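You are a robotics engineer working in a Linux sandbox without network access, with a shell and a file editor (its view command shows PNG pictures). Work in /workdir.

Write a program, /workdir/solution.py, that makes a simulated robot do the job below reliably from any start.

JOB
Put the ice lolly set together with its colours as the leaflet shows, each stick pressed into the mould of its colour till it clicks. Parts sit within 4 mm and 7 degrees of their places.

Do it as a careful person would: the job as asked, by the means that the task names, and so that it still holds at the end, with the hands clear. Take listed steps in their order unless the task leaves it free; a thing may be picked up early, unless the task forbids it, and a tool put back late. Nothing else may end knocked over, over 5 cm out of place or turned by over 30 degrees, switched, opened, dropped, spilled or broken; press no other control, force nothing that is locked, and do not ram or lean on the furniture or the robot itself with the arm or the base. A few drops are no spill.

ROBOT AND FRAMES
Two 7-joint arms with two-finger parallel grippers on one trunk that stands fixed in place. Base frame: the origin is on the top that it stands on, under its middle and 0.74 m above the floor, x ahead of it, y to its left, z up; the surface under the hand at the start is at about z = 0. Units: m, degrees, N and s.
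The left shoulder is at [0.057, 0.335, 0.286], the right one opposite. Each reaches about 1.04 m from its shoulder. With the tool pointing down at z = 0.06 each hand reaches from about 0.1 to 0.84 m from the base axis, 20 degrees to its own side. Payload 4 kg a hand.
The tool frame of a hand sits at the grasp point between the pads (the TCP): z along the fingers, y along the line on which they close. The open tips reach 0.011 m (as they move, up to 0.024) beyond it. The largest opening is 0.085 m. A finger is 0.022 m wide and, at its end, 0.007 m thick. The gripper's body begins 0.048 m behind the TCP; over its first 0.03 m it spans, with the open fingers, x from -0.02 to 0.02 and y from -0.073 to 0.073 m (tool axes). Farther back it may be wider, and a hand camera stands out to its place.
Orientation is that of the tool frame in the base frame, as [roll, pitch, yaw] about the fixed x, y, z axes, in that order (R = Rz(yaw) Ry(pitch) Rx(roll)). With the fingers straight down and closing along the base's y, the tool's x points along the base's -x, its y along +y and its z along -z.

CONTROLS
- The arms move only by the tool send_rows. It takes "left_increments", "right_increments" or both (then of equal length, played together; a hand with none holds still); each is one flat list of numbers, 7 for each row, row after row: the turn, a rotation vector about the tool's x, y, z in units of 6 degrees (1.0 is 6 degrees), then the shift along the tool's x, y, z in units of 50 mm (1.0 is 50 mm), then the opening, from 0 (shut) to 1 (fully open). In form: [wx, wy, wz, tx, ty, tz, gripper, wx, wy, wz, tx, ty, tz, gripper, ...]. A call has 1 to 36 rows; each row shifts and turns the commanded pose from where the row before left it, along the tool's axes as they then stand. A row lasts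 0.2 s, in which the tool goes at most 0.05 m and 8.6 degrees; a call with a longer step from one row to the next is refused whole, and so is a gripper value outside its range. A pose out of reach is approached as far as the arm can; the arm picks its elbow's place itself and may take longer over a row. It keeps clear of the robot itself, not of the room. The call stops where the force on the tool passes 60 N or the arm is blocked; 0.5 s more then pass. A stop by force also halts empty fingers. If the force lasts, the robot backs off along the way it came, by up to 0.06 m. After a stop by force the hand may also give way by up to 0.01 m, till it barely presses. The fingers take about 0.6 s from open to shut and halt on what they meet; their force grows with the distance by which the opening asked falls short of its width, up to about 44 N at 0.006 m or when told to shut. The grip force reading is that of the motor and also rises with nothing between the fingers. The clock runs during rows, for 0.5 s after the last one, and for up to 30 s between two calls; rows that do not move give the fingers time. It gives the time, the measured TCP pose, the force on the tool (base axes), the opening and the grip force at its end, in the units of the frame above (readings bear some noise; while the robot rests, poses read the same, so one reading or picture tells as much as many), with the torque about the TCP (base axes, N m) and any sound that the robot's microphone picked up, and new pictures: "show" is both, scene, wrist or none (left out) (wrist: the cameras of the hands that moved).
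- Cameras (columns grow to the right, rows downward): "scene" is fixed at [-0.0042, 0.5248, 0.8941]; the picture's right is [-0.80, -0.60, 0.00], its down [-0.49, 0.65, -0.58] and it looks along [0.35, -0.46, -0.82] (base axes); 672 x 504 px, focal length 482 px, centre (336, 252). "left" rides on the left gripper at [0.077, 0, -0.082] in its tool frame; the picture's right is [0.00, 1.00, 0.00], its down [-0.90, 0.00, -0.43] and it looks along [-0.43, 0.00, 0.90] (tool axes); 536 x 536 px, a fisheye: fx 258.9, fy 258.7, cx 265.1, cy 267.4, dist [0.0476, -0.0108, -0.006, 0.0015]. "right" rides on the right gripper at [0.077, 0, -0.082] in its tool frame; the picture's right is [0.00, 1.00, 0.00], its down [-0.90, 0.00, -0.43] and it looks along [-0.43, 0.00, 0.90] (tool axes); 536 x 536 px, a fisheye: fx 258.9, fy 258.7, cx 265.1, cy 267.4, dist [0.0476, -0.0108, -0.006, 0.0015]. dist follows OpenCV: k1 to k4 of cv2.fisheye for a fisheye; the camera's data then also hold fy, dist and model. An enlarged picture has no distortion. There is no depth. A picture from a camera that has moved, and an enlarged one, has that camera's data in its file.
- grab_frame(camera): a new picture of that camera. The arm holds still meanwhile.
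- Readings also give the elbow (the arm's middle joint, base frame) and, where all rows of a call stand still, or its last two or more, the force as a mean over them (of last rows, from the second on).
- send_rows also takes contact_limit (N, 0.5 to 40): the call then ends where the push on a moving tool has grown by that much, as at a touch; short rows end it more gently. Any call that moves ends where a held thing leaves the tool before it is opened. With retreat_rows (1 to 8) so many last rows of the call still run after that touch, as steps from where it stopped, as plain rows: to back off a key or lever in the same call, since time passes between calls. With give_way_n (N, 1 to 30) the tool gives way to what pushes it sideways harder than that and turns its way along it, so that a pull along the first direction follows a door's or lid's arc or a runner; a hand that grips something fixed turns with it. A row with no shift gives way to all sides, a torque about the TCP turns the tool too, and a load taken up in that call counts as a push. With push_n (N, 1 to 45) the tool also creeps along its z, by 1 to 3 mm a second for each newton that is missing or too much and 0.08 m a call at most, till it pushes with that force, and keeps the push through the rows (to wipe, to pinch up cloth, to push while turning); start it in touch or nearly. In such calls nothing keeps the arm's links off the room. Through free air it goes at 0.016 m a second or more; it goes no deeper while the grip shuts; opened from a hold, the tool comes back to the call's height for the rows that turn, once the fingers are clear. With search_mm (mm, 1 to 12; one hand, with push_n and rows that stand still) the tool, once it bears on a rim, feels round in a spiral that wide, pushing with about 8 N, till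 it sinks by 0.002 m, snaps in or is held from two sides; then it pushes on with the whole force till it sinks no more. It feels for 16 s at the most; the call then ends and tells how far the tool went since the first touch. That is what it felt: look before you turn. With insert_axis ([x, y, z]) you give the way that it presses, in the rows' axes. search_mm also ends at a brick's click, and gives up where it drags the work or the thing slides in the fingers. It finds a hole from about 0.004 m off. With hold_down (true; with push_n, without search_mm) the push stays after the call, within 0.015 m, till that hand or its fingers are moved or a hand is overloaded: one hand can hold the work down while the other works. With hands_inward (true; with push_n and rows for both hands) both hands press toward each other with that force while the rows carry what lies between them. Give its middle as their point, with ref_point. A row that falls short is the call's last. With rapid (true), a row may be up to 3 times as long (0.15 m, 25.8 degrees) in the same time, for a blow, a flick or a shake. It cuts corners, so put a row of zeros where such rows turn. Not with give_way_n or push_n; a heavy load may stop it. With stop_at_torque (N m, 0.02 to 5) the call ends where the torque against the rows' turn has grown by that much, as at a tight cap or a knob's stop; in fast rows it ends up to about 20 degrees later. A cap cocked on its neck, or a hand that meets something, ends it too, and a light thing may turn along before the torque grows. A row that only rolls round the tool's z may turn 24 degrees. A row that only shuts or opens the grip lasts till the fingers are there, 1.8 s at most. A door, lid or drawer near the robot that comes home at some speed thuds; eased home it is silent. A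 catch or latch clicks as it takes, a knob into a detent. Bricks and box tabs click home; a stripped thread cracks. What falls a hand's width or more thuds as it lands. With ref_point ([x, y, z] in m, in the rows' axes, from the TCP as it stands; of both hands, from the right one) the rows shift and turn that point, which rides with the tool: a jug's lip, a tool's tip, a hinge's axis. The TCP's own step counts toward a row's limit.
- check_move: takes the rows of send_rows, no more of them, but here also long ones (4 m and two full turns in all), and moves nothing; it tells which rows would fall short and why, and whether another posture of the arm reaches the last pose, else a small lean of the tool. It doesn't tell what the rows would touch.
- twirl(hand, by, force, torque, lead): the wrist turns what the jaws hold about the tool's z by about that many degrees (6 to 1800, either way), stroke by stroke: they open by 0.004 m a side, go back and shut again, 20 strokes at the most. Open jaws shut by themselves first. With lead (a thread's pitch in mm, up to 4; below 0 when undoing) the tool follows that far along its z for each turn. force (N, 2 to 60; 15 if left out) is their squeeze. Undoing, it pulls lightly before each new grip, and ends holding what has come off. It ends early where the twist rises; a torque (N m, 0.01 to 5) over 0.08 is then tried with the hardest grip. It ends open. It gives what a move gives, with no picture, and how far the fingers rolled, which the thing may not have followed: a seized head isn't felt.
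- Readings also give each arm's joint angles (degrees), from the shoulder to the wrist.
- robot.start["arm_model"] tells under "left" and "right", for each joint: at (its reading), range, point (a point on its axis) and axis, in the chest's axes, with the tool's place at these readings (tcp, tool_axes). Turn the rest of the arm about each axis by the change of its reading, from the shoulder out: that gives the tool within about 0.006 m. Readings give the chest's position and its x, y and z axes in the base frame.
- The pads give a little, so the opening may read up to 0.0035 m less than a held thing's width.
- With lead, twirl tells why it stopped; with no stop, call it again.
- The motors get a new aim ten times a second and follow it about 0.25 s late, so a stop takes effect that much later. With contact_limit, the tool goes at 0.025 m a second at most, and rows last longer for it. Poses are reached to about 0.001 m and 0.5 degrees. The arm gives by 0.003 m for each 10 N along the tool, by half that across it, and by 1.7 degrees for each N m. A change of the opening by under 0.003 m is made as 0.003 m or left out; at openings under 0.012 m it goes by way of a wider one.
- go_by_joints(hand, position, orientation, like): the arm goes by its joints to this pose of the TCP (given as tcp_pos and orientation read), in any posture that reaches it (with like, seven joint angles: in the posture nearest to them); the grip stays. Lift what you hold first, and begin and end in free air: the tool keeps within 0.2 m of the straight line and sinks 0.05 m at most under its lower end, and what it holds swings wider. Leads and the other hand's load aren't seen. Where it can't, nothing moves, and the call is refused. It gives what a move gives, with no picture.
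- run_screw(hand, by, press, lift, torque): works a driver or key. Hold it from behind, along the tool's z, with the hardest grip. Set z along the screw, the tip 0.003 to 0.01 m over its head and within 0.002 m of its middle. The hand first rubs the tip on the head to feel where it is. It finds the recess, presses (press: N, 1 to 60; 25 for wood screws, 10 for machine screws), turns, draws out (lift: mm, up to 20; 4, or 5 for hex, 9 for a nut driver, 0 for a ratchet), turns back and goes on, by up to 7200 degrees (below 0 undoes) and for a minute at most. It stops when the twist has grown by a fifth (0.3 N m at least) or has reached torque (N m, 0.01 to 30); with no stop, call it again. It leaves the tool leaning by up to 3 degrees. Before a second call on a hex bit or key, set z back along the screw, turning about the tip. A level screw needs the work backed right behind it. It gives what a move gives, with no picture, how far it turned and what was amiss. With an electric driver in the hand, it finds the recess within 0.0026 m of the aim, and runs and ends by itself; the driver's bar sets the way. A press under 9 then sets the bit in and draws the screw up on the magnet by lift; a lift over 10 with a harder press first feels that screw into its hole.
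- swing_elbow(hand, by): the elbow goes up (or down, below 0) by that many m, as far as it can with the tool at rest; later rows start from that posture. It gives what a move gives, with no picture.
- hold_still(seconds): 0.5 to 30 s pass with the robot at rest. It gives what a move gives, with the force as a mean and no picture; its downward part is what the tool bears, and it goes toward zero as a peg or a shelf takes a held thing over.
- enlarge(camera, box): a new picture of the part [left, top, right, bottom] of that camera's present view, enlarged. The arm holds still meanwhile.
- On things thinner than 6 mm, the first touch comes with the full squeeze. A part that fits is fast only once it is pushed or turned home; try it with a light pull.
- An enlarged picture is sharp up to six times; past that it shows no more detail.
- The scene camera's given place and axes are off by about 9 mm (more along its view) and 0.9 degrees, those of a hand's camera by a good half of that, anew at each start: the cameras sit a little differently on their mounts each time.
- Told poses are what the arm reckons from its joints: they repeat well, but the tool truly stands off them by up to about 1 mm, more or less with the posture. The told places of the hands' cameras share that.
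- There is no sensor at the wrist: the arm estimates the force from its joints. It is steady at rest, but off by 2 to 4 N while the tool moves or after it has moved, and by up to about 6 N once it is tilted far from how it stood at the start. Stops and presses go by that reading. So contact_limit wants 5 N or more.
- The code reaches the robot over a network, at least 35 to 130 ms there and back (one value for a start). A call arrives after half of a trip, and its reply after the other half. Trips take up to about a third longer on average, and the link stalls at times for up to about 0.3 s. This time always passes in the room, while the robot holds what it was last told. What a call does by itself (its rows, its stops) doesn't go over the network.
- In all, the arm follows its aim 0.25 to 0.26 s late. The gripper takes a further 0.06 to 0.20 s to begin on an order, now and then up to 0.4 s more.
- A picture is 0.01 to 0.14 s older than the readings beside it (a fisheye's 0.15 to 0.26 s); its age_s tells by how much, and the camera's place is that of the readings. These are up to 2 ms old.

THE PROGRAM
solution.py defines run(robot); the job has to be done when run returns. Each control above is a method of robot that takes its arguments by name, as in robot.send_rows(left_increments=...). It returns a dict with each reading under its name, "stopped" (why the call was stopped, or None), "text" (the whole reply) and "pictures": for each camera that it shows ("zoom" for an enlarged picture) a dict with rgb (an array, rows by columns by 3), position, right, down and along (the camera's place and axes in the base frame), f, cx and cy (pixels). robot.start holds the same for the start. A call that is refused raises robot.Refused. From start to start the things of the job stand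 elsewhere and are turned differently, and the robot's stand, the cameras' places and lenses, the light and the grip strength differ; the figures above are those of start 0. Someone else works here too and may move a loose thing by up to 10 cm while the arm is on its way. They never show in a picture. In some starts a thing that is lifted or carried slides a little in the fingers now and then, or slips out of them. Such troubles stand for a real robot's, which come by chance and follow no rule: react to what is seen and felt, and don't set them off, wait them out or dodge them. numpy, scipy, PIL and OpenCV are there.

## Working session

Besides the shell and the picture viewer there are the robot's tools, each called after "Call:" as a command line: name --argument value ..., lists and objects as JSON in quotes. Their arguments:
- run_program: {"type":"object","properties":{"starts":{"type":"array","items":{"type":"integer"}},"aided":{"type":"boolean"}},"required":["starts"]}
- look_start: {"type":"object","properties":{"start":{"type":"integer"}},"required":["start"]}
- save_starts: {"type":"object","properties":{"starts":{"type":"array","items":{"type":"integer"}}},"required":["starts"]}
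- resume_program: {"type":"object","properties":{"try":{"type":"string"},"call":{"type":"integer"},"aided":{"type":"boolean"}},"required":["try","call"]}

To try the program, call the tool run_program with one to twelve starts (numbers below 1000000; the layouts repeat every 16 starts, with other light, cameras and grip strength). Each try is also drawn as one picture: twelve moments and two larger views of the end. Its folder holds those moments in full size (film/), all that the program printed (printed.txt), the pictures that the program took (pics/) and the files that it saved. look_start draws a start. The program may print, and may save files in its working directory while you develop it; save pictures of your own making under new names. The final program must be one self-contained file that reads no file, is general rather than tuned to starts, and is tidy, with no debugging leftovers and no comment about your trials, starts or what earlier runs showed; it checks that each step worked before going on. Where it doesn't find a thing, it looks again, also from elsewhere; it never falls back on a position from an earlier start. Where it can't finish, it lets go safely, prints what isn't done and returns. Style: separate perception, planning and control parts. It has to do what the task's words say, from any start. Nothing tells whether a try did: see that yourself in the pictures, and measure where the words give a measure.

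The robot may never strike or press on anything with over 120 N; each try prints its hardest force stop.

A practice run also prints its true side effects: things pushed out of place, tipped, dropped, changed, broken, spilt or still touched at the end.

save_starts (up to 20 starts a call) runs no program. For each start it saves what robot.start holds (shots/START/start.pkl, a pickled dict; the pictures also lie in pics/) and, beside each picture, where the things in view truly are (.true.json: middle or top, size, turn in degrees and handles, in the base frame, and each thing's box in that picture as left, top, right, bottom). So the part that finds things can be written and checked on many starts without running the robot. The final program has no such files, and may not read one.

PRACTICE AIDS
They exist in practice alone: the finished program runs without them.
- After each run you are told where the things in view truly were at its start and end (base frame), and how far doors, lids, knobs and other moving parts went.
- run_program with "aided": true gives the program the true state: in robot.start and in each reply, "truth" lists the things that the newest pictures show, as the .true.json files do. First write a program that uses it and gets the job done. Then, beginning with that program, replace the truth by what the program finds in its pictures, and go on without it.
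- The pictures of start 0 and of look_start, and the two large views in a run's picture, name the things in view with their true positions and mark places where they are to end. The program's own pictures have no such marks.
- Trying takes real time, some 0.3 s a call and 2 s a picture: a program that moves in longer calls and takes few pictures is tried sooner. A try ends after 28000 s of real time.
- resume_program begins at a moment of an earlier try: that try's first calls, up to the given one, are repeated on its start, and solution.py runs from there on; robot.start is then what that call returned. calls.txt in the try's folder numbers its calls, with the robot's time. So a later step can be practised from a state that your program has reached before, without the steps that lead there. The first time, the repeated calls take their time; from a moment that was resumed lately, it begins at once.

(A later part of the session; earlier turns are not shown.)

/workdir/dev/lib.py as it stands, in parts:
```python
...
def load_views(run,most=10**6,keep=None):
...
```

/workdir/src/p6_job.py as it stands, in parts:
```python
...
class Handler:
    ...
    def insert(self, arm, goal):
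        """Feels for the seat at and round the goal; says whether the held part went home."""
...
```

```bash
cd /workdir; sed -n 160,350p runs/025_start53/log.txt | cut -c1-170 | grep -v "seated\|calibr"
```

```text
  629    refit rack v86 q0.57 f0.54 n514 (297.8 195.8 51.3|-0.0 0.0 -173.7) shift [ 0.2 -1.4  0.6  0.  -0.   0.9  0.3] 
  629 PLAN #404 blue mould ('2.6', 'left p1 lean0 pen0', None, 'left p1 lean0 pen0') 0.1s
  635    refit blue mould v88 q0.84 f0.89 n347 (374.0 406.9 -0.0|-0.1 -0.0 154.1) shift [ 0.3  0.6 -0.   0.1 -0.   1.5 -0.6] 
  640    refit blue mould v90 q0.88 f0.89 n768 (373.9 406.9 0.1|-0.2 -0.1 154.2) shift [-0.  -0.1  0.1  0.2  0.   0.  -0.8] 
  645    #418 send l {'contact_limit': 6.0} [373.6 406.9  82.6] F [ 1.3  0.2 -1.4] w68.0 
  648 PLAN #420 blue mould ('1.7', None, None, 'left p1 lean0 pen0') 0.1s
  654    held blue mould v92 q0.83 f0.82 n387 (291.9 229.7 124.5|-0.5 -0.6 -174.0) shift [ 0.6 -0.9 -4.8  0.5  7.3  0.3 -1. ] 1.5s
  654    refit rack v92 q0.93 f0.96 n343 (297.8 198.7 50.8|-0.0 -0.0 -174.5) shift [ 0.   2.9  0.1  0.   0.  -0.8 -0. ] 
  661    held blue mould v94 q0.80 f0.76 n390 (294.0 232.0 70.5|-0.2 -0.3 -174.5) shift [ 0.3  0.  -0.   0.   0.1  0.1 -1. ] 1.4s
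  661    refit rack v94 q0.92 f0.95 n380 (298.2 198.7 50.7|-0.0 -0.1 -174.4) shift [0.4 0.1 0.  0.  0.1 0.1 0. ] 
  664   insert (295.3 231.3 64.7|0.3 -0.1 -174.5) goal (295.0 231.6 5.0|0.0 0.0 -174.4)
  670    #435 send l {'contact_limit': 6.0} [295.8 232.   87.5] F [ 0.1  0.  -0.9] w45.7 row 11 : 
  670   inserted True [0.2 0.7 0.1]
  673    refit rack v96 q0.94 f0.97 n444 (298.1 198.3 50.5|-0.0 -0.0 -174.5) shift [-0.1 -0.5 -0.2  0.   0.  -0.1  0. ] 
  673 PLAN #439 green mould ('1.3', 'left p0 lean0 pen0', None, 'left p0 lean0 pen0') 0.1s
  678    refit green mould v98 q0.84 f0.92 n309 (462.0 589.8 0.2|0.0 -0.1 174.6) shift [-0.4 -0.2  0.2 -0.   0.1 -1.1 -0.5] 
  683    refit green mould v100 q0.83 f0.85 n647 (461.8 589.8 -0.0|0.0 -0.1 174.6) shift [-0.1 -0.  -0.  -0.   0.1 -0.  -0.6] 
  688    #453 send l {'contact_limit': 6.0} [462.2 589.7  84.7] F [-0.7 -0.1 -0.7] w47.2 
  691 PLAN #455 green mould ('1.0', None, None, 'left p0 lean0 pen0') 0.1s
  698    held green mould v102 q0.60 f0.62 n311 (357.6 237.4 130.0|0.7 -0.9 5.3) shift [-4.1  0.3 -0.1  0.6  0.9  0.  -1. ] 1.1s
  698    refit rack v102 q0.77 f0.88 n231 (297.7 197.6 50.8|0.0 0.0 -174.4) shift [-0.4 -0.7  0.1 -0.  -0.   0.1 -0. ] 
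  705    held green mould v104 q0.60 f0.67 n316 (359.9 235.9 69.5|-0.5 -0.0 5.7) shift [-0.4 -0.2  0.2 -0.4 -0.  -0.2 -0.7] 1.1s
  705    refit rack v104 q0.90 f0.96 n301 (297.2 197.6 50.9|0.0 0.1 -174.4) shift [-0.4 -0.   0.2  0.  -0.1  0.  -0. ] 
  708   insert (359.4 237.1 65.5|0.0 0.2 5.7) goal (359.7 236.8 5.0|0.0 0.0 5.6)
  713    #470 send l {'contact_limit': 6.0} [362.6 237.9 107.8] F [-0.1  0.8 -1.1] w3.2 row 7 : 
  713 PRINT Looking everything over: the green mould slipped out of the left hand.
  713  look_at [297.2 197.6   5. ]
  718    DOUBT rack v105 q0.05 f0.10 n386 (302.0 193.5 50.7|-0.0 -0.0 -173.4) shift [ 4.7 -4.1  0.   0.   0.   1.   0.2] 
  718    DOUBT green mould v105 q0.00 f0.00 n106 (355.5 236.9 27.7|0.3 -0.2 5.9) shift [-3.2 -0.9  0.   0.  -0.   0.3  0. ] 
  718   ABSENT v105 ['rack', 'green mould']
  724    DOUBT rack v106 q0.09 f0.18 n343 (299.3 199.1 50.7|-0.0 0.0 -169.1) shift [ 2.1  1.5 -0.   0.  -0.   5.3  0. ] 
  724    DOUBT green mould v106 q0.00 f0.14 n124 (362.0 234.7 27.7|0.3 -0.2 6.7) shift [ 3.2 -3.  -0.  -0.  -0.   1.1 -0.1] 
  724   ABSENT v106 ['rack', 'green mould']
  738    DOUBT rack v107 q0.07 f0.05 n362 (296.3 196.2 50.7|0.0 0.0 -175.8) shift [-1.  -1.3 -0.  -0.  -0.  -1.4  0. ] 
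  738    DOUBT green mould v107 q0.00 f0.00 n101 (358.1 242.3 27.7|0.3 -0.2 6.0) shift [-0.7  4.6  0.   0.   0.   0.3 -0. ] 
  738   ABSENT v107 ['rack', 'green mould']
  738    refit rack v107 q0.09 f0.13 n1111 (300.9 189.2 50.7|-0.0 -0.0 -176.0) shift [ 3.7 -8.4  0.   0.   0.  -1.6  0.1] 
  738 LOCATE rack
  738    best rack v107 q0.77 f0.73 n1070 (243.2 150.4 61.5|-0.4 -0.2 178.0) shift [ 0.7  0.5 10.1  0.4  0.1  0.1 -0.1] 0.5s
  738 LOCATE green mould
  738  look_at [360. 240.   0.]
  748 PLAN #486 yellow stick ('0.6', 'left p2 lean1 pen0', None, 'left p2 lean1 pen0') 13.5s
  784    refit yellow stick v111 q0.81 f0.80 n184 (393.4 64.5 15.2|106.0 -0.0 -133.3) shift [-2.8 -7.1 -0.3 -0.  -0.  14.  -0.3] 
  788    refit yellow stick v113 q0.75 f0.73 n353 (393.6 64.2 15.4|106.0 0.0 -133.6) shift [ 0.2 -0.3 -0.1 -0.  -0.  -0.4 -0.6] 
  792    #497 send l {'contact_limit': 6.0} [417.9  40.4  40.3] F [-1.7 -0.9 -1.1] w32.8 
  796 PLAN #499 yellow stick ('0.2', None, None, 'left p2 lean1 pen0') 11.3s
  830    held yellow stick v115 q0.63 f0.83 n53 (219.7 -60.8 137.1|107.4 1.9 177.4) shift [ 0.3  2.2  2.1  1.6  1.4  2.7 -0. ] 0.8s
  839    #506 send l {'contact_limit': 6.0} [221.2 -94.2  39.7] F [-0.2  0.3  0. ] w10.8 row 8 : 
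  842 PLAN #508 purple mould ('2.3', 'right p0 lean15 pen0', None, 'right p0 lean15 pen0') 0.1s
  856    refit purple mould v117 q0.91 f0.96 n265 (561.7 199.7 -0.1|-0.0 -0.0 37.8) shift [ 0.5 -1.9 -0.1  0.  -0.  -1.2 -0.7] 
  860    refit purple mould v119 q0.82 f0.82 n608 (561.5 199.8 -0.5|0.0 -0.1 37.9) shift [-0.2  0.1 -0.5  0.  -0.   0.1 -0.6] 
  864    #522 send r {'contact_limit': 6.0} [557.8 197.   83. ] F [-0.9  0.6 -1.4] w47.5 
  867    #524 send r {} [558.3 197.7 164.1] F [ 0.1 -0.6 -3.9] w0.0 row 7 : the held thing left the tool
  867 PRINT Looking everything over: the purple mould slipped out of the right hand.
  867  look_at [243.2 150.4   5. ]
  880    refit rack v122 q0.49 f0.38 n792 (243.3 145.7 51.2|-0.0 -0.0 178.0) shift [ 0.1 -4.6  0.5  0.   0.  -0.   1. ] 
  880 LOCATE rack
  880    best rack v122 q0.92 f0.94 n954 (244.0 147.2 60.2|0.2 -0.1 -2.0) shift [ 0.6  1.3  8.7  0.1 -0.2  0.1 -0. ] 
  880 LOCATE purple mould
  880  look_at [560. 200.   0.]
  890    best purple mould v124 q0.76 f0.79 n146 (584.3 209.3 18.9|-0.1 87.0 66.9) shift [ 1.8 -0.1 -0.  -0.  -0.  -4.3  0.1] 2.7s
  890 PLAN #540 purple mould ('4.6', 'left p2 lean3 pen1', 'right p0 lean45 pen0', 'right p0 lean0 pen0') 0.2s
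  906    refit purple mould v126 q0.86 f0.98 n189 (584.9 211.2 19.0|-0.0 87.0 66.8) shift [ 0.8  1.8  0.1  0.  -0.  -0.2  0.1] 
  909    refit purple mould v128 q0.85 f0.92 n400 (584.8 211.0 18.8|0.1 87.0 66.9) shift [-0.  -0.2 -0.1  0.  -0.  -0.  -0.3] 
  915    #555 send l {'contact_limit': 6.0} [591.4 226.9  35.1] F [ 0.6 -0.1 -2.2] w43.6 
  918 PLAN #557 purple mould ('3.7', None, 'right p0 lean45 pen0', 'right p0 lean0 pen0') 0.2s
  938    held purple mould v130 q0.31 f0.50 n151 (498.1 290.3 101.3|18.1 81.9 -69.1) shift [-1.1  1.4 -5.8  3.6  7.6 -0.1  0.1] 1.7s
  938 PRINT Trying again: it is unclear how the purple mould sits in the left hand.
  938 PLAN #563 purple mould ('3.2', None, 'right p0 lean45 pen0', 'right p0 lean0 pen0') 0.1s
  955    held purple mould v132 q0.32 f0.52 n153 (497.8 289.6 104.1|46.0 88.4 -41.8) shift [ 1.1  1.5 -4.8  2.1  1.1 -0.6  0.1] 1.7s
  955 PRINT Trying again: it is unclear how the purple mould sits in the left hand.
  955 PLAN #570 purple mould ('3.4', None, 'right p0 lean60 pen0', 'right p0 lean0 pen0') 0.1s
  972    held purple mould v134 q0.41 f0.43 n160 (498.5 172.6 119.0|179.0 70.8 90.3) shift [ 3.2  1.4 -2.8  0.7 -4.5 -0.9  0. ] 1.7s
  972    held purple mould v136 q0.61 f0.61 n119 (497.6 165.1 127.2|178.4 29.6 90.5) shift [ 4.5  0.7  1.7  0.6  3.8 -0.3  0.1] 1.8s
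  979    #580 send r {'contact_limit': 14.0} [500.8  44.4 140.3] F [ 0.2  0.9 -1.1] w47.9 row 10 : 
  979 PRINT Trying again: the right arm does not get where it should.
  991    #583 send l {'contact_limit': 6.0} [500.1 272.1  91.5] F [-2.5 -1.2  0.1] w19.4 row 18 : 
  994 LOCATE purple mould
  994  look_at [500. 280.   0.]
 1000    best purple mould v138 q0.78 f0.96 n131 (497.5 240.6 79.9|180.0 -0.0 89.9) shift [-1.9  1.1 -0.1  0.  -0.   0.8 -0. ] 2.0s
 1000 PLAN #590 purple mould ('6.4', 'left p2 lean30 pen1', 'right p0 lean68 pen0', 'right p0 lean15 pen0') 0.4s
 1006    refit purple mould v140 q0.86 f0.91 n173 (498.7 241.4 80.4|179.9 0.0 90.0) shift [ 1.2  0.8  0.4 -0.  -0.1  0.1  0.3] 
 1011    refit purple mould v142 q0.71 f0.68 n365 (498.1 241.0 80.3|179.9 0.0 90.2) shift [-0.6 -0.4  0.3 -0.  -0.1  0.2 -0. ] 
 1017    #605 send l {'contact_limit': 6.0} [498.1 232.9  76.3] F [ 1.4 -2.4 -0.8] w43.2 
 1021 PLAN #607 purple mould ('4.7', None, 'right p0 lean68 pen0', 'right p0 lean15 pen0') 0.2s
 1039    held purple mould v144 q0.79 f0.90 n188 (497.1 284.4 116.0|10.0 80.8 -79.2) shift [-2.2  3.1 -5.6  1.3  1.5  0.9 -0.1] 0.6s
 1039    held purple mould v146 q0.88 f0.89 n276 (500.0 282.5 117.5|12.5 82.6 -76.6) shift [ 2.2 -2.9 -3.4  0.1 -8.9 -0.1 -0.2] 0.9s
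 1046    held purple mould v148 q0.89 f0.90 n581 (500.0 282.3 117.7|12.4 82.6 -76.6) shift [ 0.2 -0.   0.1 -0.   0.  -0.  -0.4] 1.6s
 1053    #629 send r {'contact_limit': 6.0} [501. 200. 132.] F [-0.2 -0.2 -1.5] w47.9 
 1057    held purple mould v150 q0.74 f0.71 n309 (500.3 282.5 118.0|9.6 82.7 -79.6) shift [ 0.4  0.1  0.  -0.  -0.1  0.4 -0.1] 1.0s
 1057 PLAN #634 purple mould ('1.6', None, None, 'right p0 lean15 pen0') 0.1s
 1076    held purple mould v152 q0.81 f0.80 n289 (181.1 182.1 124.2|-0.1 -0.1 178.4) shift [ 2.3  1.2 -0.1  3.1 -0.1 -0.2 -0.6] 1.1s
 1076    refit rack v152 q0.56 f0.57 n306 (236.4 148.9 50.8|0.0 -0.0 178.1) shift [-7.6  1.7  0.1 -0.   0.   0.1  0.3] 
 1083    held purple mould v154 q0.76 f0.78 n289 (172.2 183.5 69.1|0.5 0.2 178.0) shift [ 0.5 -0.1  0.8 -0.1  0.1 -0.  -0.6] 1.1s
 1083    refit rack v154 q0.57 f0.56 n353 (234.7 148.9 50.9|-0.0 -0.0 178.0) shift [-1.7 -0.   0.2  0.   0.  -0.1  0.2] 
 1086   insert (169.9 184.1 65.3|-0.0 -0.1 177.9) goal (169.8 184.2 5.0|0.0 0.0 178.0)
 1090    #652 send r {'contact_limit': 6.0} [172.  186.6 149.4] F [-0.4  0.9 -1.3] w25.6 row 2 : 
 1095    #658 send r {'contact_limit': 6.0} [170.7 185.4 148.8] F [-0.2 -0.2  0.7] w25.6 row 2 : 
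 1100    #664 send r {'contact_limit': 6.0} [167.3 186.3 147.7] F [-1.   1.   0.4] w25.6 row 2 : 
 1106    #670 send r {'contact_limit': 6.0} [173.7 184.7 146.7] F [ 0.4  1.  -1.6] w25.6 row 2 : 
 1109    #673 send r {'contact_limit': 6.0} [171.7 182.6 139.6] F [-0.9  1.2  1.4] w25.6 row 3 : 
 1115    #679 send r {'contact_limit': 6.0} [171.8 189.4 140.5] F [-0.6  1.   0.5] w25.6 row 3 : 
 1120    #685 send r {'contact_limit': 6.0} [171.6 185.8 136.5] F [ 0.1  0.3 -0.3] w25.6 row 3 : 
 1122    #686 send r {'contact_limit': 10} [172.  185.7 136.4] F [-1.5 -0.1  0.7] w25.6 row 5 : 
 1127    #692 send r {'contact_limit': 6.0} [171.2 185.  136.6] F [0.6 0.8 1. ] w25.6 row 3 : 
 1129    #693 send r {'contact_limit': 10} [171.4 185.5 136.4] F [0.1 0.8 0.4] w25.6 row 5 : 
 1134    #699 send r {'contact_limit': 6.0} [167.9 181.9 136.8] F [-1.4 -0.2  1.4] w25.6 row 3 : 
 1136    #700 send r {'contact_limit': 10} [168.3 182.4 136.7] F [-1.   0.8  1.7] w25.6 row 5 : 
 1141    #706 send r {'contact_limit': 6.0} [174.8 188.2 136.4] F [-0.2  0.4  1.3] w25.6 row 4 : 
 1143    #707 send r {'contact_limit': 10} [175.  188.6 136.2] F [-0.7  0.5  0.4] w25.6 row 5 : 
 1148    #713 send r {'contact_limit': 6.0} [168.8 188.4 136.7] F [-2.1 -0.9 -0.4] w25.6 row 4 : 
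 1150    #714 send r {'contact_limit': 10} [168.6 188.5 136.5] F [-1.3  1.  -0.8] w25.6 row 5 : 
 1156    #720 send r {'contact_limit': 6.0} [173.8 181.5 140.7] F [-2.6  0.5  0.7] w25.6 row 3 : 
 1161    #726 send r {'contact_limit': 6.0} [171.7 178.9 140.5] F [-1.7  0.3 -0.6] w25.6 row 3 : 
 1165    #730 send r {'contact_limit': 6.0} [171.5 192.4 140.5] F [-0.3 -0.1  0.5] w25.6 row 3 : 
 1170    #736 send r {'contact_limit': 6.0} [164.9 185.9 137.3] F [-2.4  0.1 -0.4] w25.6 row 4 : 
 1172    #737 send r {'contact_limit': 10} [165.3 186.4 137.2] F [-1.2  0.1 -0.2] w25.6 row 5 : 
 1178    #743 send r {'contact_limit': 6.0} [178.2 185.4 135.6] F [-1.8  0.3  0.9] w25.6 row 4 : 
 1180    #744 send r {'contact_limit': 10} [178.3 185.6 135.4] F [-2.2  0.6  0.5] w25.6 row 5 : 
 1186    #750 send r {'contact_limit': 6.0} [171.4 175.  140.5] F [ 0.1 -0.3 -0.2] w25.6 row 3 : 
 1192    #756 send r {'contact_limit': 6.0} [171.5 196.  140.5] F [-1.8 -0.3  0.2] w25.6 row 3 : 
 1192   inserted False [ 0.3 10.5 56.8]
 1194 PRINT Trying again: the purple mould did not go home.
 1194 PLAN #758 purple mould ('1.2', None, None, 'right p0 lean15 pen0') 0.1s
 1196    held purple mould v156 q0.75 f0.80 n287 (161.9 183.7 130.1|0.5 -5.9 178.2) shift [-1.2  0.   0.7 -0.5 -6.  -0.1 -0.7] 0.9s
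 1196    refit rack v156 q0.62 f0.63 n370 (242.3 155.5 50.8|0.0 0.0 -177.6) shift [ 7.6  6.6  0.1 -0.  -0.   4.4  0.4] 
 1201    held purple mould v158 q0.71 f0.74 n287 (174.4 186.0 70.2|-0.2 -0.2 -177.8) shift [ 0.2 -0.3 -0.2  0.  -0.   0.2 -0.6] 1.0s
 1201    refit rack v158 q0.57 f0.56 n336 (241.8 156.0 50.7|0.0 0.0 -177.8) shift [-0.5  0.5  0.  -0.  -0.  -0.2  0.2] 
 1206   insert (175.1 186.4 64.6|-0.2 -0.2 -177.8) goal (174.6 186.4 5.0|0.0 0.0 -177.8)
 1212    #774 send r {'contact_limit': 6.0} [175.9 187.6  85.8] F [-1.2  0.7  0.5] w25.6 row 10 : 
 1212   inserted True [ 0.3  0.8 -0.3]
 1215    refit rack v160 q0.84 f0.95 n386 (242.6 156.3 50.9|0.0 0.1 -177.8) shift [ 0.8  0.3  0.2 -0.  -0.1 -0.   0.2] 
 1215 PLAN #778 orange stick ('3.9', 'left p2 lean1 pen0', 'right p0 lean52 pen0', 'right p0 lean0 pen0') 0.8s
 1230    refit orange stick v162 q0.75 f0.64 n201 (521.6 60.8 14.9|106.1 -0.0 -73.8) shift [-0.5 -0.7 -0.6  0.  -0.1 -0.1 -0.4] 
 1233    refit orange stick v164 q0.79 f0.61 n370 (521.4 60.8 15.0|106.0 -0.0 -73.8) shift [-0.2 -0.  -0.5 -0.  -0.1  0.  -0.4] 
 1237    #791 send l {'contact_limit': 6.0} [555.3  70.1  39.8] F [ 0.7 -1.4 -1.9] w33.1 
 1240 PLAN #793 orange stick ('3.8', None, 'right p0 lean68 pen0', 'right p0 lean0 pen0') 0.2s
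 1245    #795 go_b l {} [500.6 271.3 121.8] F [-0.9  3.  -2.5] w0.0 stopped : the held thing left the tool
 1245 PRINT Looking everything over: the orange stick slipped out of the left hand.
 1245  look_at [242.6 156.3   5. ]
 1260    DOUBT green stick v166 q0.00 f0.25 n48 (402.9 -40.1 57.5|-11.3 -0.2 88.4) shift [ 0.6  2.6  0.   0.  -0.  -1.1  0.1] 
 1260   ABSENT v166 ['green stick']
 1271    DOUBT green stick v167 q0.00 f0.20 n41 (405.5 -46.3 57.5|-11.3 -0.2 90.8) shift [ 3.2 -3.6 -0.  -0.   0.   1.3 -0. ] 
 1271   ABSENT v167 ['green stick']
 1271    refit rack v167 q0.84 f0.93 n665 (241.5 158.2 50.9|-0.0 0.0 -178.1) shift [-1.2  1.9  0.2  0.  -0.  -0.3  0.1] 
 1271 LOCATE green mould
 1271  look_at [300. 200.   0.]
 1276    DOUBT green stick v168 q0.00 f0.29 n41 (403.5 -37.3 57.5|-11.3 -0.2 88.3) shift [ 1.2  5.5  0.   0.   0.  -1.2  0.2] 
 1276   ABSENT v168 ['green stick']
```

```bash
cd /workdir; cat dev/show.py | head -30; sed -n 462,475p runs/025_start53/calls.txt | cut -c1-260; cat runs/025_start53/printed.txt | head -30; python - <<'E'
import cv2,numpy as np
ims=[]
for n in (101,103,104,105,106,107,110,120):
    im=cv2.imread(f'/workdir/runs/025_start53/v{n:03d}.jpg');im=cv2.resize(im,(480,480),interpolation=cv2.INTER_AREA);cv2.putText(im,str(n),(5,25),0,.8,(0,255,255),2);ims.append(im)
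cv2.imwrite('/tmp/m.png',np.vstack([np.hstack(ims[:4]),np.hstack(ims[4:])]))
E
```

```text
# show.py RUN what nums... : refit the held part (or a named thing) in these zoom views and draw with matched edges
import sys;sys.path.insert(0,'/workdir/dev')
from lib import *
V=load_views(sys.argv[1]);ims=[]
for n in map(int,sys.argv[3:]):
    v=V[n];sc=scene_at(v);t=sc.named[v.d['load'] if sys.argv[2]=='held' else sys.argv[2]];W=[v]
    if v.grain>1.2: V[n-1].enlarged_for=t;W=[V[n-1],v]
    f=sc.held_fit(t,v.tool,W,PINCHED) if sys.argv[2]=='held' else sc.refit(t,W)
    print(n,ps(t.pose),ps(f.pose),'q%.2f f%.2f'%(f.quality,f.firmness),f.shift*U7)
    im=cv2.resize(np.clip(v.image,0,255).astype(np.uint8),None,fx=1.5,fy=1.5,interpolation=cv2.INTER_CUBIC)
    p,w,c=outline(v,t.kind,f.pose,3*v.grain);ok=v.framing(v.pixels(p),6)&~v.hidden(p,f.others)&(angle_between(p-v.pose[:3,3],v.pose[:3,2])<60);m=f.match(v,2)[0]
    for q,x in zip(v.pixels(p[ok]),m): cv2.circle(im,tuple(int(z) for z in ((q+.5)*1.5-.5)*16),22,(255,0,255) if abs(x)<1.2 else (0,255,255),-1,cv2.LINE_AA,4)
    ims.append(im)
cv2.imwrite('/tmp/m.png',np.hstack(ims)[...,::-1])
462 704.9 s send_rows
463 705.0 s grab_frame
464 705.2 s enlarge
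465 707.5 s send_rows
466 708.3 s send_rows
467 709.1 s send_rows
468 709.9 s send_rows
469 710.7 s send_rows
470 712.9 s send_rows
471 714.4 s go_by_joints
472 716.1 s go_by_joints
473 717.5 s send_rows
474 717.6 s grab_frame
475 719.2 s go_by_joints
Trying again: the second end did not go home.
Looking everything over: the rack slipped out of the left hand.
Looking everything over: the green mould slipped out of the left hand.
Looking everything over: the purple mould slipped out of the right hand.
Trying again: it is unclear how the purple mould sits in the left hand.
Trying again: it is unclear how the purple mould sits in the left hand.
Trying again: the right arm does not get where it should.
Trying again: the purple mould did not go home.
Looking everything over: the orange stick slipped out of the left hand.
Trying again: the green stick is not where it was.
The set is put together.[ WARN:0@0.064] global loadsave.cpp:275 findDecoder imread_('/workdir/runs/025_start53/v110.jpg'): can't open/read file: check file path/integrity
Traceback (most recent call last):
  File "<stdin>", line 4, in <module>
cv2.error: OpenCV(4.12.0) /io/opencv/modules/imgproc/src/resize.cpp:4208: error: (-215:Assertion failed) !ssize.empty() in function 'resize'
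```

View /tmp/m.png

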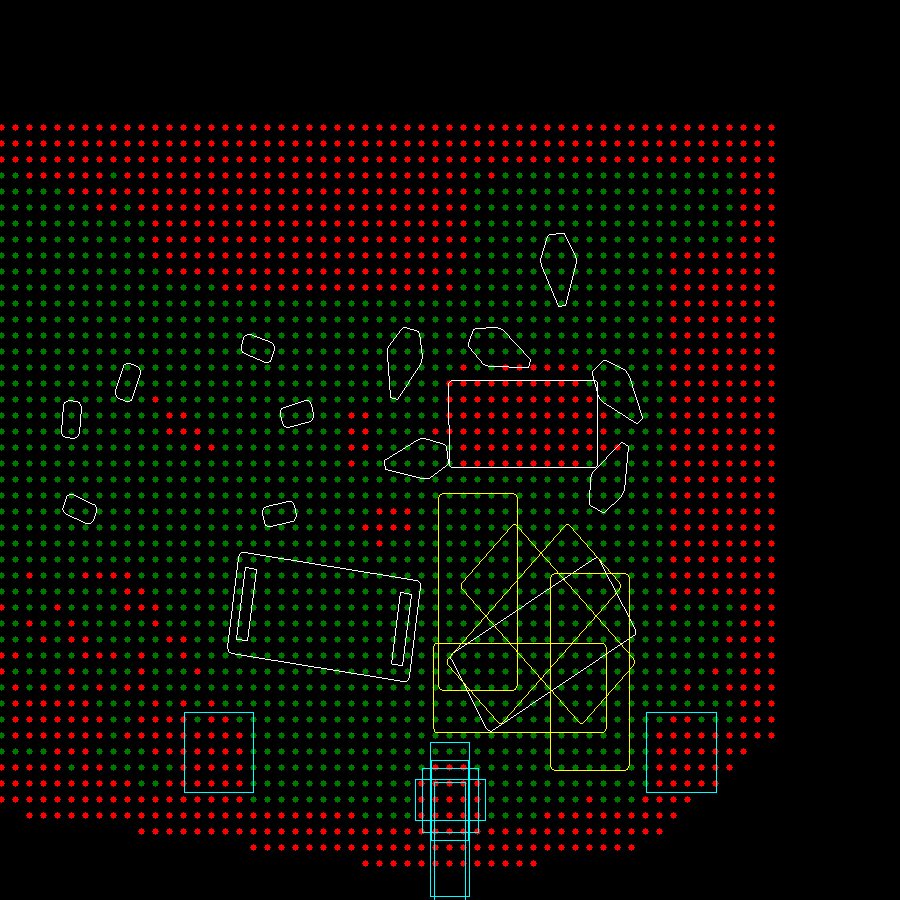

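```bash
cd /workdir; cat > /tmp/mv.py <<'E'
import sys;sys.path.insert(0,'/workdir/dev')
from lib import *
N=list(map(int,sys.argv[2:]));V=load_views(sys.argv[1],max(N),keep=lambda n,d:n in N);ims=[]
for n in N:
    im=cv2.resize(np.clip(V[n].image,0,255).astype(np.uint8),(480,480),interpolation=cv2.INTER_AREA);cv2.putText(im,str(n),(5,25),0,.8,(255,255,0),2);ims.append(im)
while len(ims)%4: ims.append(np.zeros_like(ims[0]))
cv2.imwrite('/tmp/m.png',np.vstack([np.hstack(ims[i:i+4]) for i in range(0,len(ims),4)])[...,::-1])
E
python /tmp/mv.py 025_start53 101 103 104 105 106 107 109 120; cat src/p5_control.py
```

```text
# ======================================================================================
# Control
# ======================================================================================

LIGHT_PUSH, TOUCH, BUMP = 5.0, 6.0, 14.0


class Arm:
    """One arm with its gripper and camera. `readings` is shared by both arms."""

    def __init__(self, robot, hand, readings):
        self.robot, self.hand, self.readings = robot, hand, readings
        self.mount = Slack(.006, .6)
        self.asked_opening = 1.0
        self.load, self.grip = None, None
        self.heard_click = False

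    @property
    def pose(self):
        pose = moved(*self.readings[f'{self.hand}_tcp_pos'])
        pose[:3, :3] = Rotation.from_euler(
            'xyz', self.readings[f'{self.hand}_orientation'], degrees=True).as_matrix()
        return pose

    @property
    def joints(self):
        return np.array(self.readings[f'{self.hand}_joint angles'])

    @property
    def width(self):
        return min(max(self.readings[f'{self.hand}_gripper_width'], 0.0), WIDEST)

    def body(self):
        """The hand with what it holds, in the tool frame."""
        load = self.load.kind.solid.placed(inverse(self.grip.pose)) if self.load else Boxes()
        return gripper(self.width) + load

    def grips(self, width):
        """Whether the shut fingers stand as far apart as a thing of that width holds them."""
        return max(.0015, width - .006) < self.width < width + .006

    def _note(self, reply):
        self.readings.update({key: value for key, value in reply.items() if key != 'pictures'})
        self.heard_click |= 'snap' in reply['text'] or 'click' in reply['text']
        if self.load:
            self.load.pose = self.pose @ inverse(self.grip.pose)
            if self.width < max(.0015, self.grip.width - .008):
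                dropped, self.load, self.grip = self.load, None, None
                dropped.lost = True
                raise Dropped(f'the {dropped.name} slipped out of the {self.hand} hand')
        return reply

    def _send(self, steps, **options):
        rows = [float(number) for step in steps for number in (*step, self.asked_opening)]
        return self._note(self.robot.send_rows(**{f'{self.hand}_increments': rows}, **options))

    def travel(self, stop, linkage):
        """Goes by the joints to a stop; if that is refused, follows the same way in straight steps."""
        orientation = Rotation.from_matrix(stop.pose[:3, :3]).as_euler('xyz', degrees=True)
        try:
            self._note(self.robot.go_by_joints(hand=self.hand, position=stop.pose[:3, 3].tolist(),
                                               orientation=orientation.tolist(), like=stop.joints.tolist()))
        except self.robot.Refused:
            count = 2 + int(np.abs(stop.joints - self.joints).max() / 15)
            for pose in [*linkage.forward(np.linspace(self.joints, stop.joints, count))[2][1:-1], stop.pose]:
                self.settle(pose, .002)
        if difference(self.pose, stop.pose)[0] > .02:
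            raise Trouble(f'the {self.hand} arm was stopped on its way')

    def glide(self, target, stride=0.02, **options):
        """Goes straight to a pose, by a stride and a turn to match in each row."""
        way = inverse(self.pose) @ target
        turn = rotation_vector(way)
        strides = max(length(way[:3, 3]) / stride, math.degrees(length(turn)) / min(5, 1000 * stride), 1)
        count = min(36, math.ceil(strides))
        steps = [(*np.degrees(turn / count) / 6,
                  *Rotation.from_rotvec(-turn * row / count).apply(way[:3, 3]) / count / .05)
                 for row in range(count)]
        return self._send(steps, **options)

    def settle(self, target, tolerance=0.0003):
        """Glides warily to a pose, and again until the readings agree with it."""
        for _ in range(4):
            distance, angle = difference(self.pose, target)
            if distance < tolerance and angle < 1000 * tolerance or self.feel(target, BUMP, .005)['stopped']:
                break
        if difference(self.pose, target)[0] > .004:
            raise Trouble(f'the {self.hand} arm does not get where it should')

    def feel(self, target, force=TOUCH, stride=.004):
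        """Glides slowly to a pose, but only till the hand meets a force."""
        return self.glide(target, stride, contact_limit=force)

    def rise(self, height):
        self.glide(moved(z=height) @ self.pose, .012)

    def open(self, width):
        self.load, self.grip = None, None
        self.asked_opening = min(width / WIDEST, 1.0)
        self._send([np.zeros(6)])

    def shut(self):
        self.asked_opening = 0.0
        self._send([np.zeros(6)] * 2)

    def hold(self, thing, pose):
        """Notes that the fingers hold a thing, which now has that pose."""
        self.load, thing.pose = thing, pose
        self.grip = Grip(inverse(pose) @ self.pose, self.width, self.width, 0)

    def picture(self):
        return self.robot.grab_frame(camera=self.hand)['pictures'][self.hand]

    def enlargement(self, square):
        return self.robot.enlarge(camera=self.hand, box=square)['pictures']['zoom']


class Body:
    """Both arms, each moved along planned ways."""

    def __init__(self, robot, things):
        readings = dict(robot.start)
        self.arms = {hand: Arm(robot, hand, readings) for hand in SIDE}
        self.planner = Planner(robot.start, self.arms, things)

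    def go(self, arm, stop):
        if difference(arm.pose, stop.pose)[0] > .002 or np.abs(arm.joints - stop.joints).max() > 10:
            for waypoint in self.planner.route(arm.hand, stop):
                arm.travel(waypoint, self.planner.linkages[arm.hand])

    def park(self, arm):
        self.go(arm, self.planner.parking[arm.hand])

    def go_alone(self, arm, stop):
        self.park(self.arms[OTHER[arm.hand]])
        self.go(arm, stop)

    def view(self, arm, picture=None):
        blockers = sum(map(self.planner.arm_boxes, self.arms), STAND)
        return View(picture or arm.picture(), arm.mount, blockers)

    def close_views(self, arm, thing):
        """A wide view, and an enlarged one of a thing in it unless that is large enough."""
        wide = self.view(arm)
        square = wide.square_round(apply(thing.pose, thing.kind.points))
        if square[2] - square[0] > 300:
            return [wide]
        wide.enlarged_for = thing
        return [wide, View(arm.enlargement(square), arm.mount, wide.blockers, wide.gains)]
```

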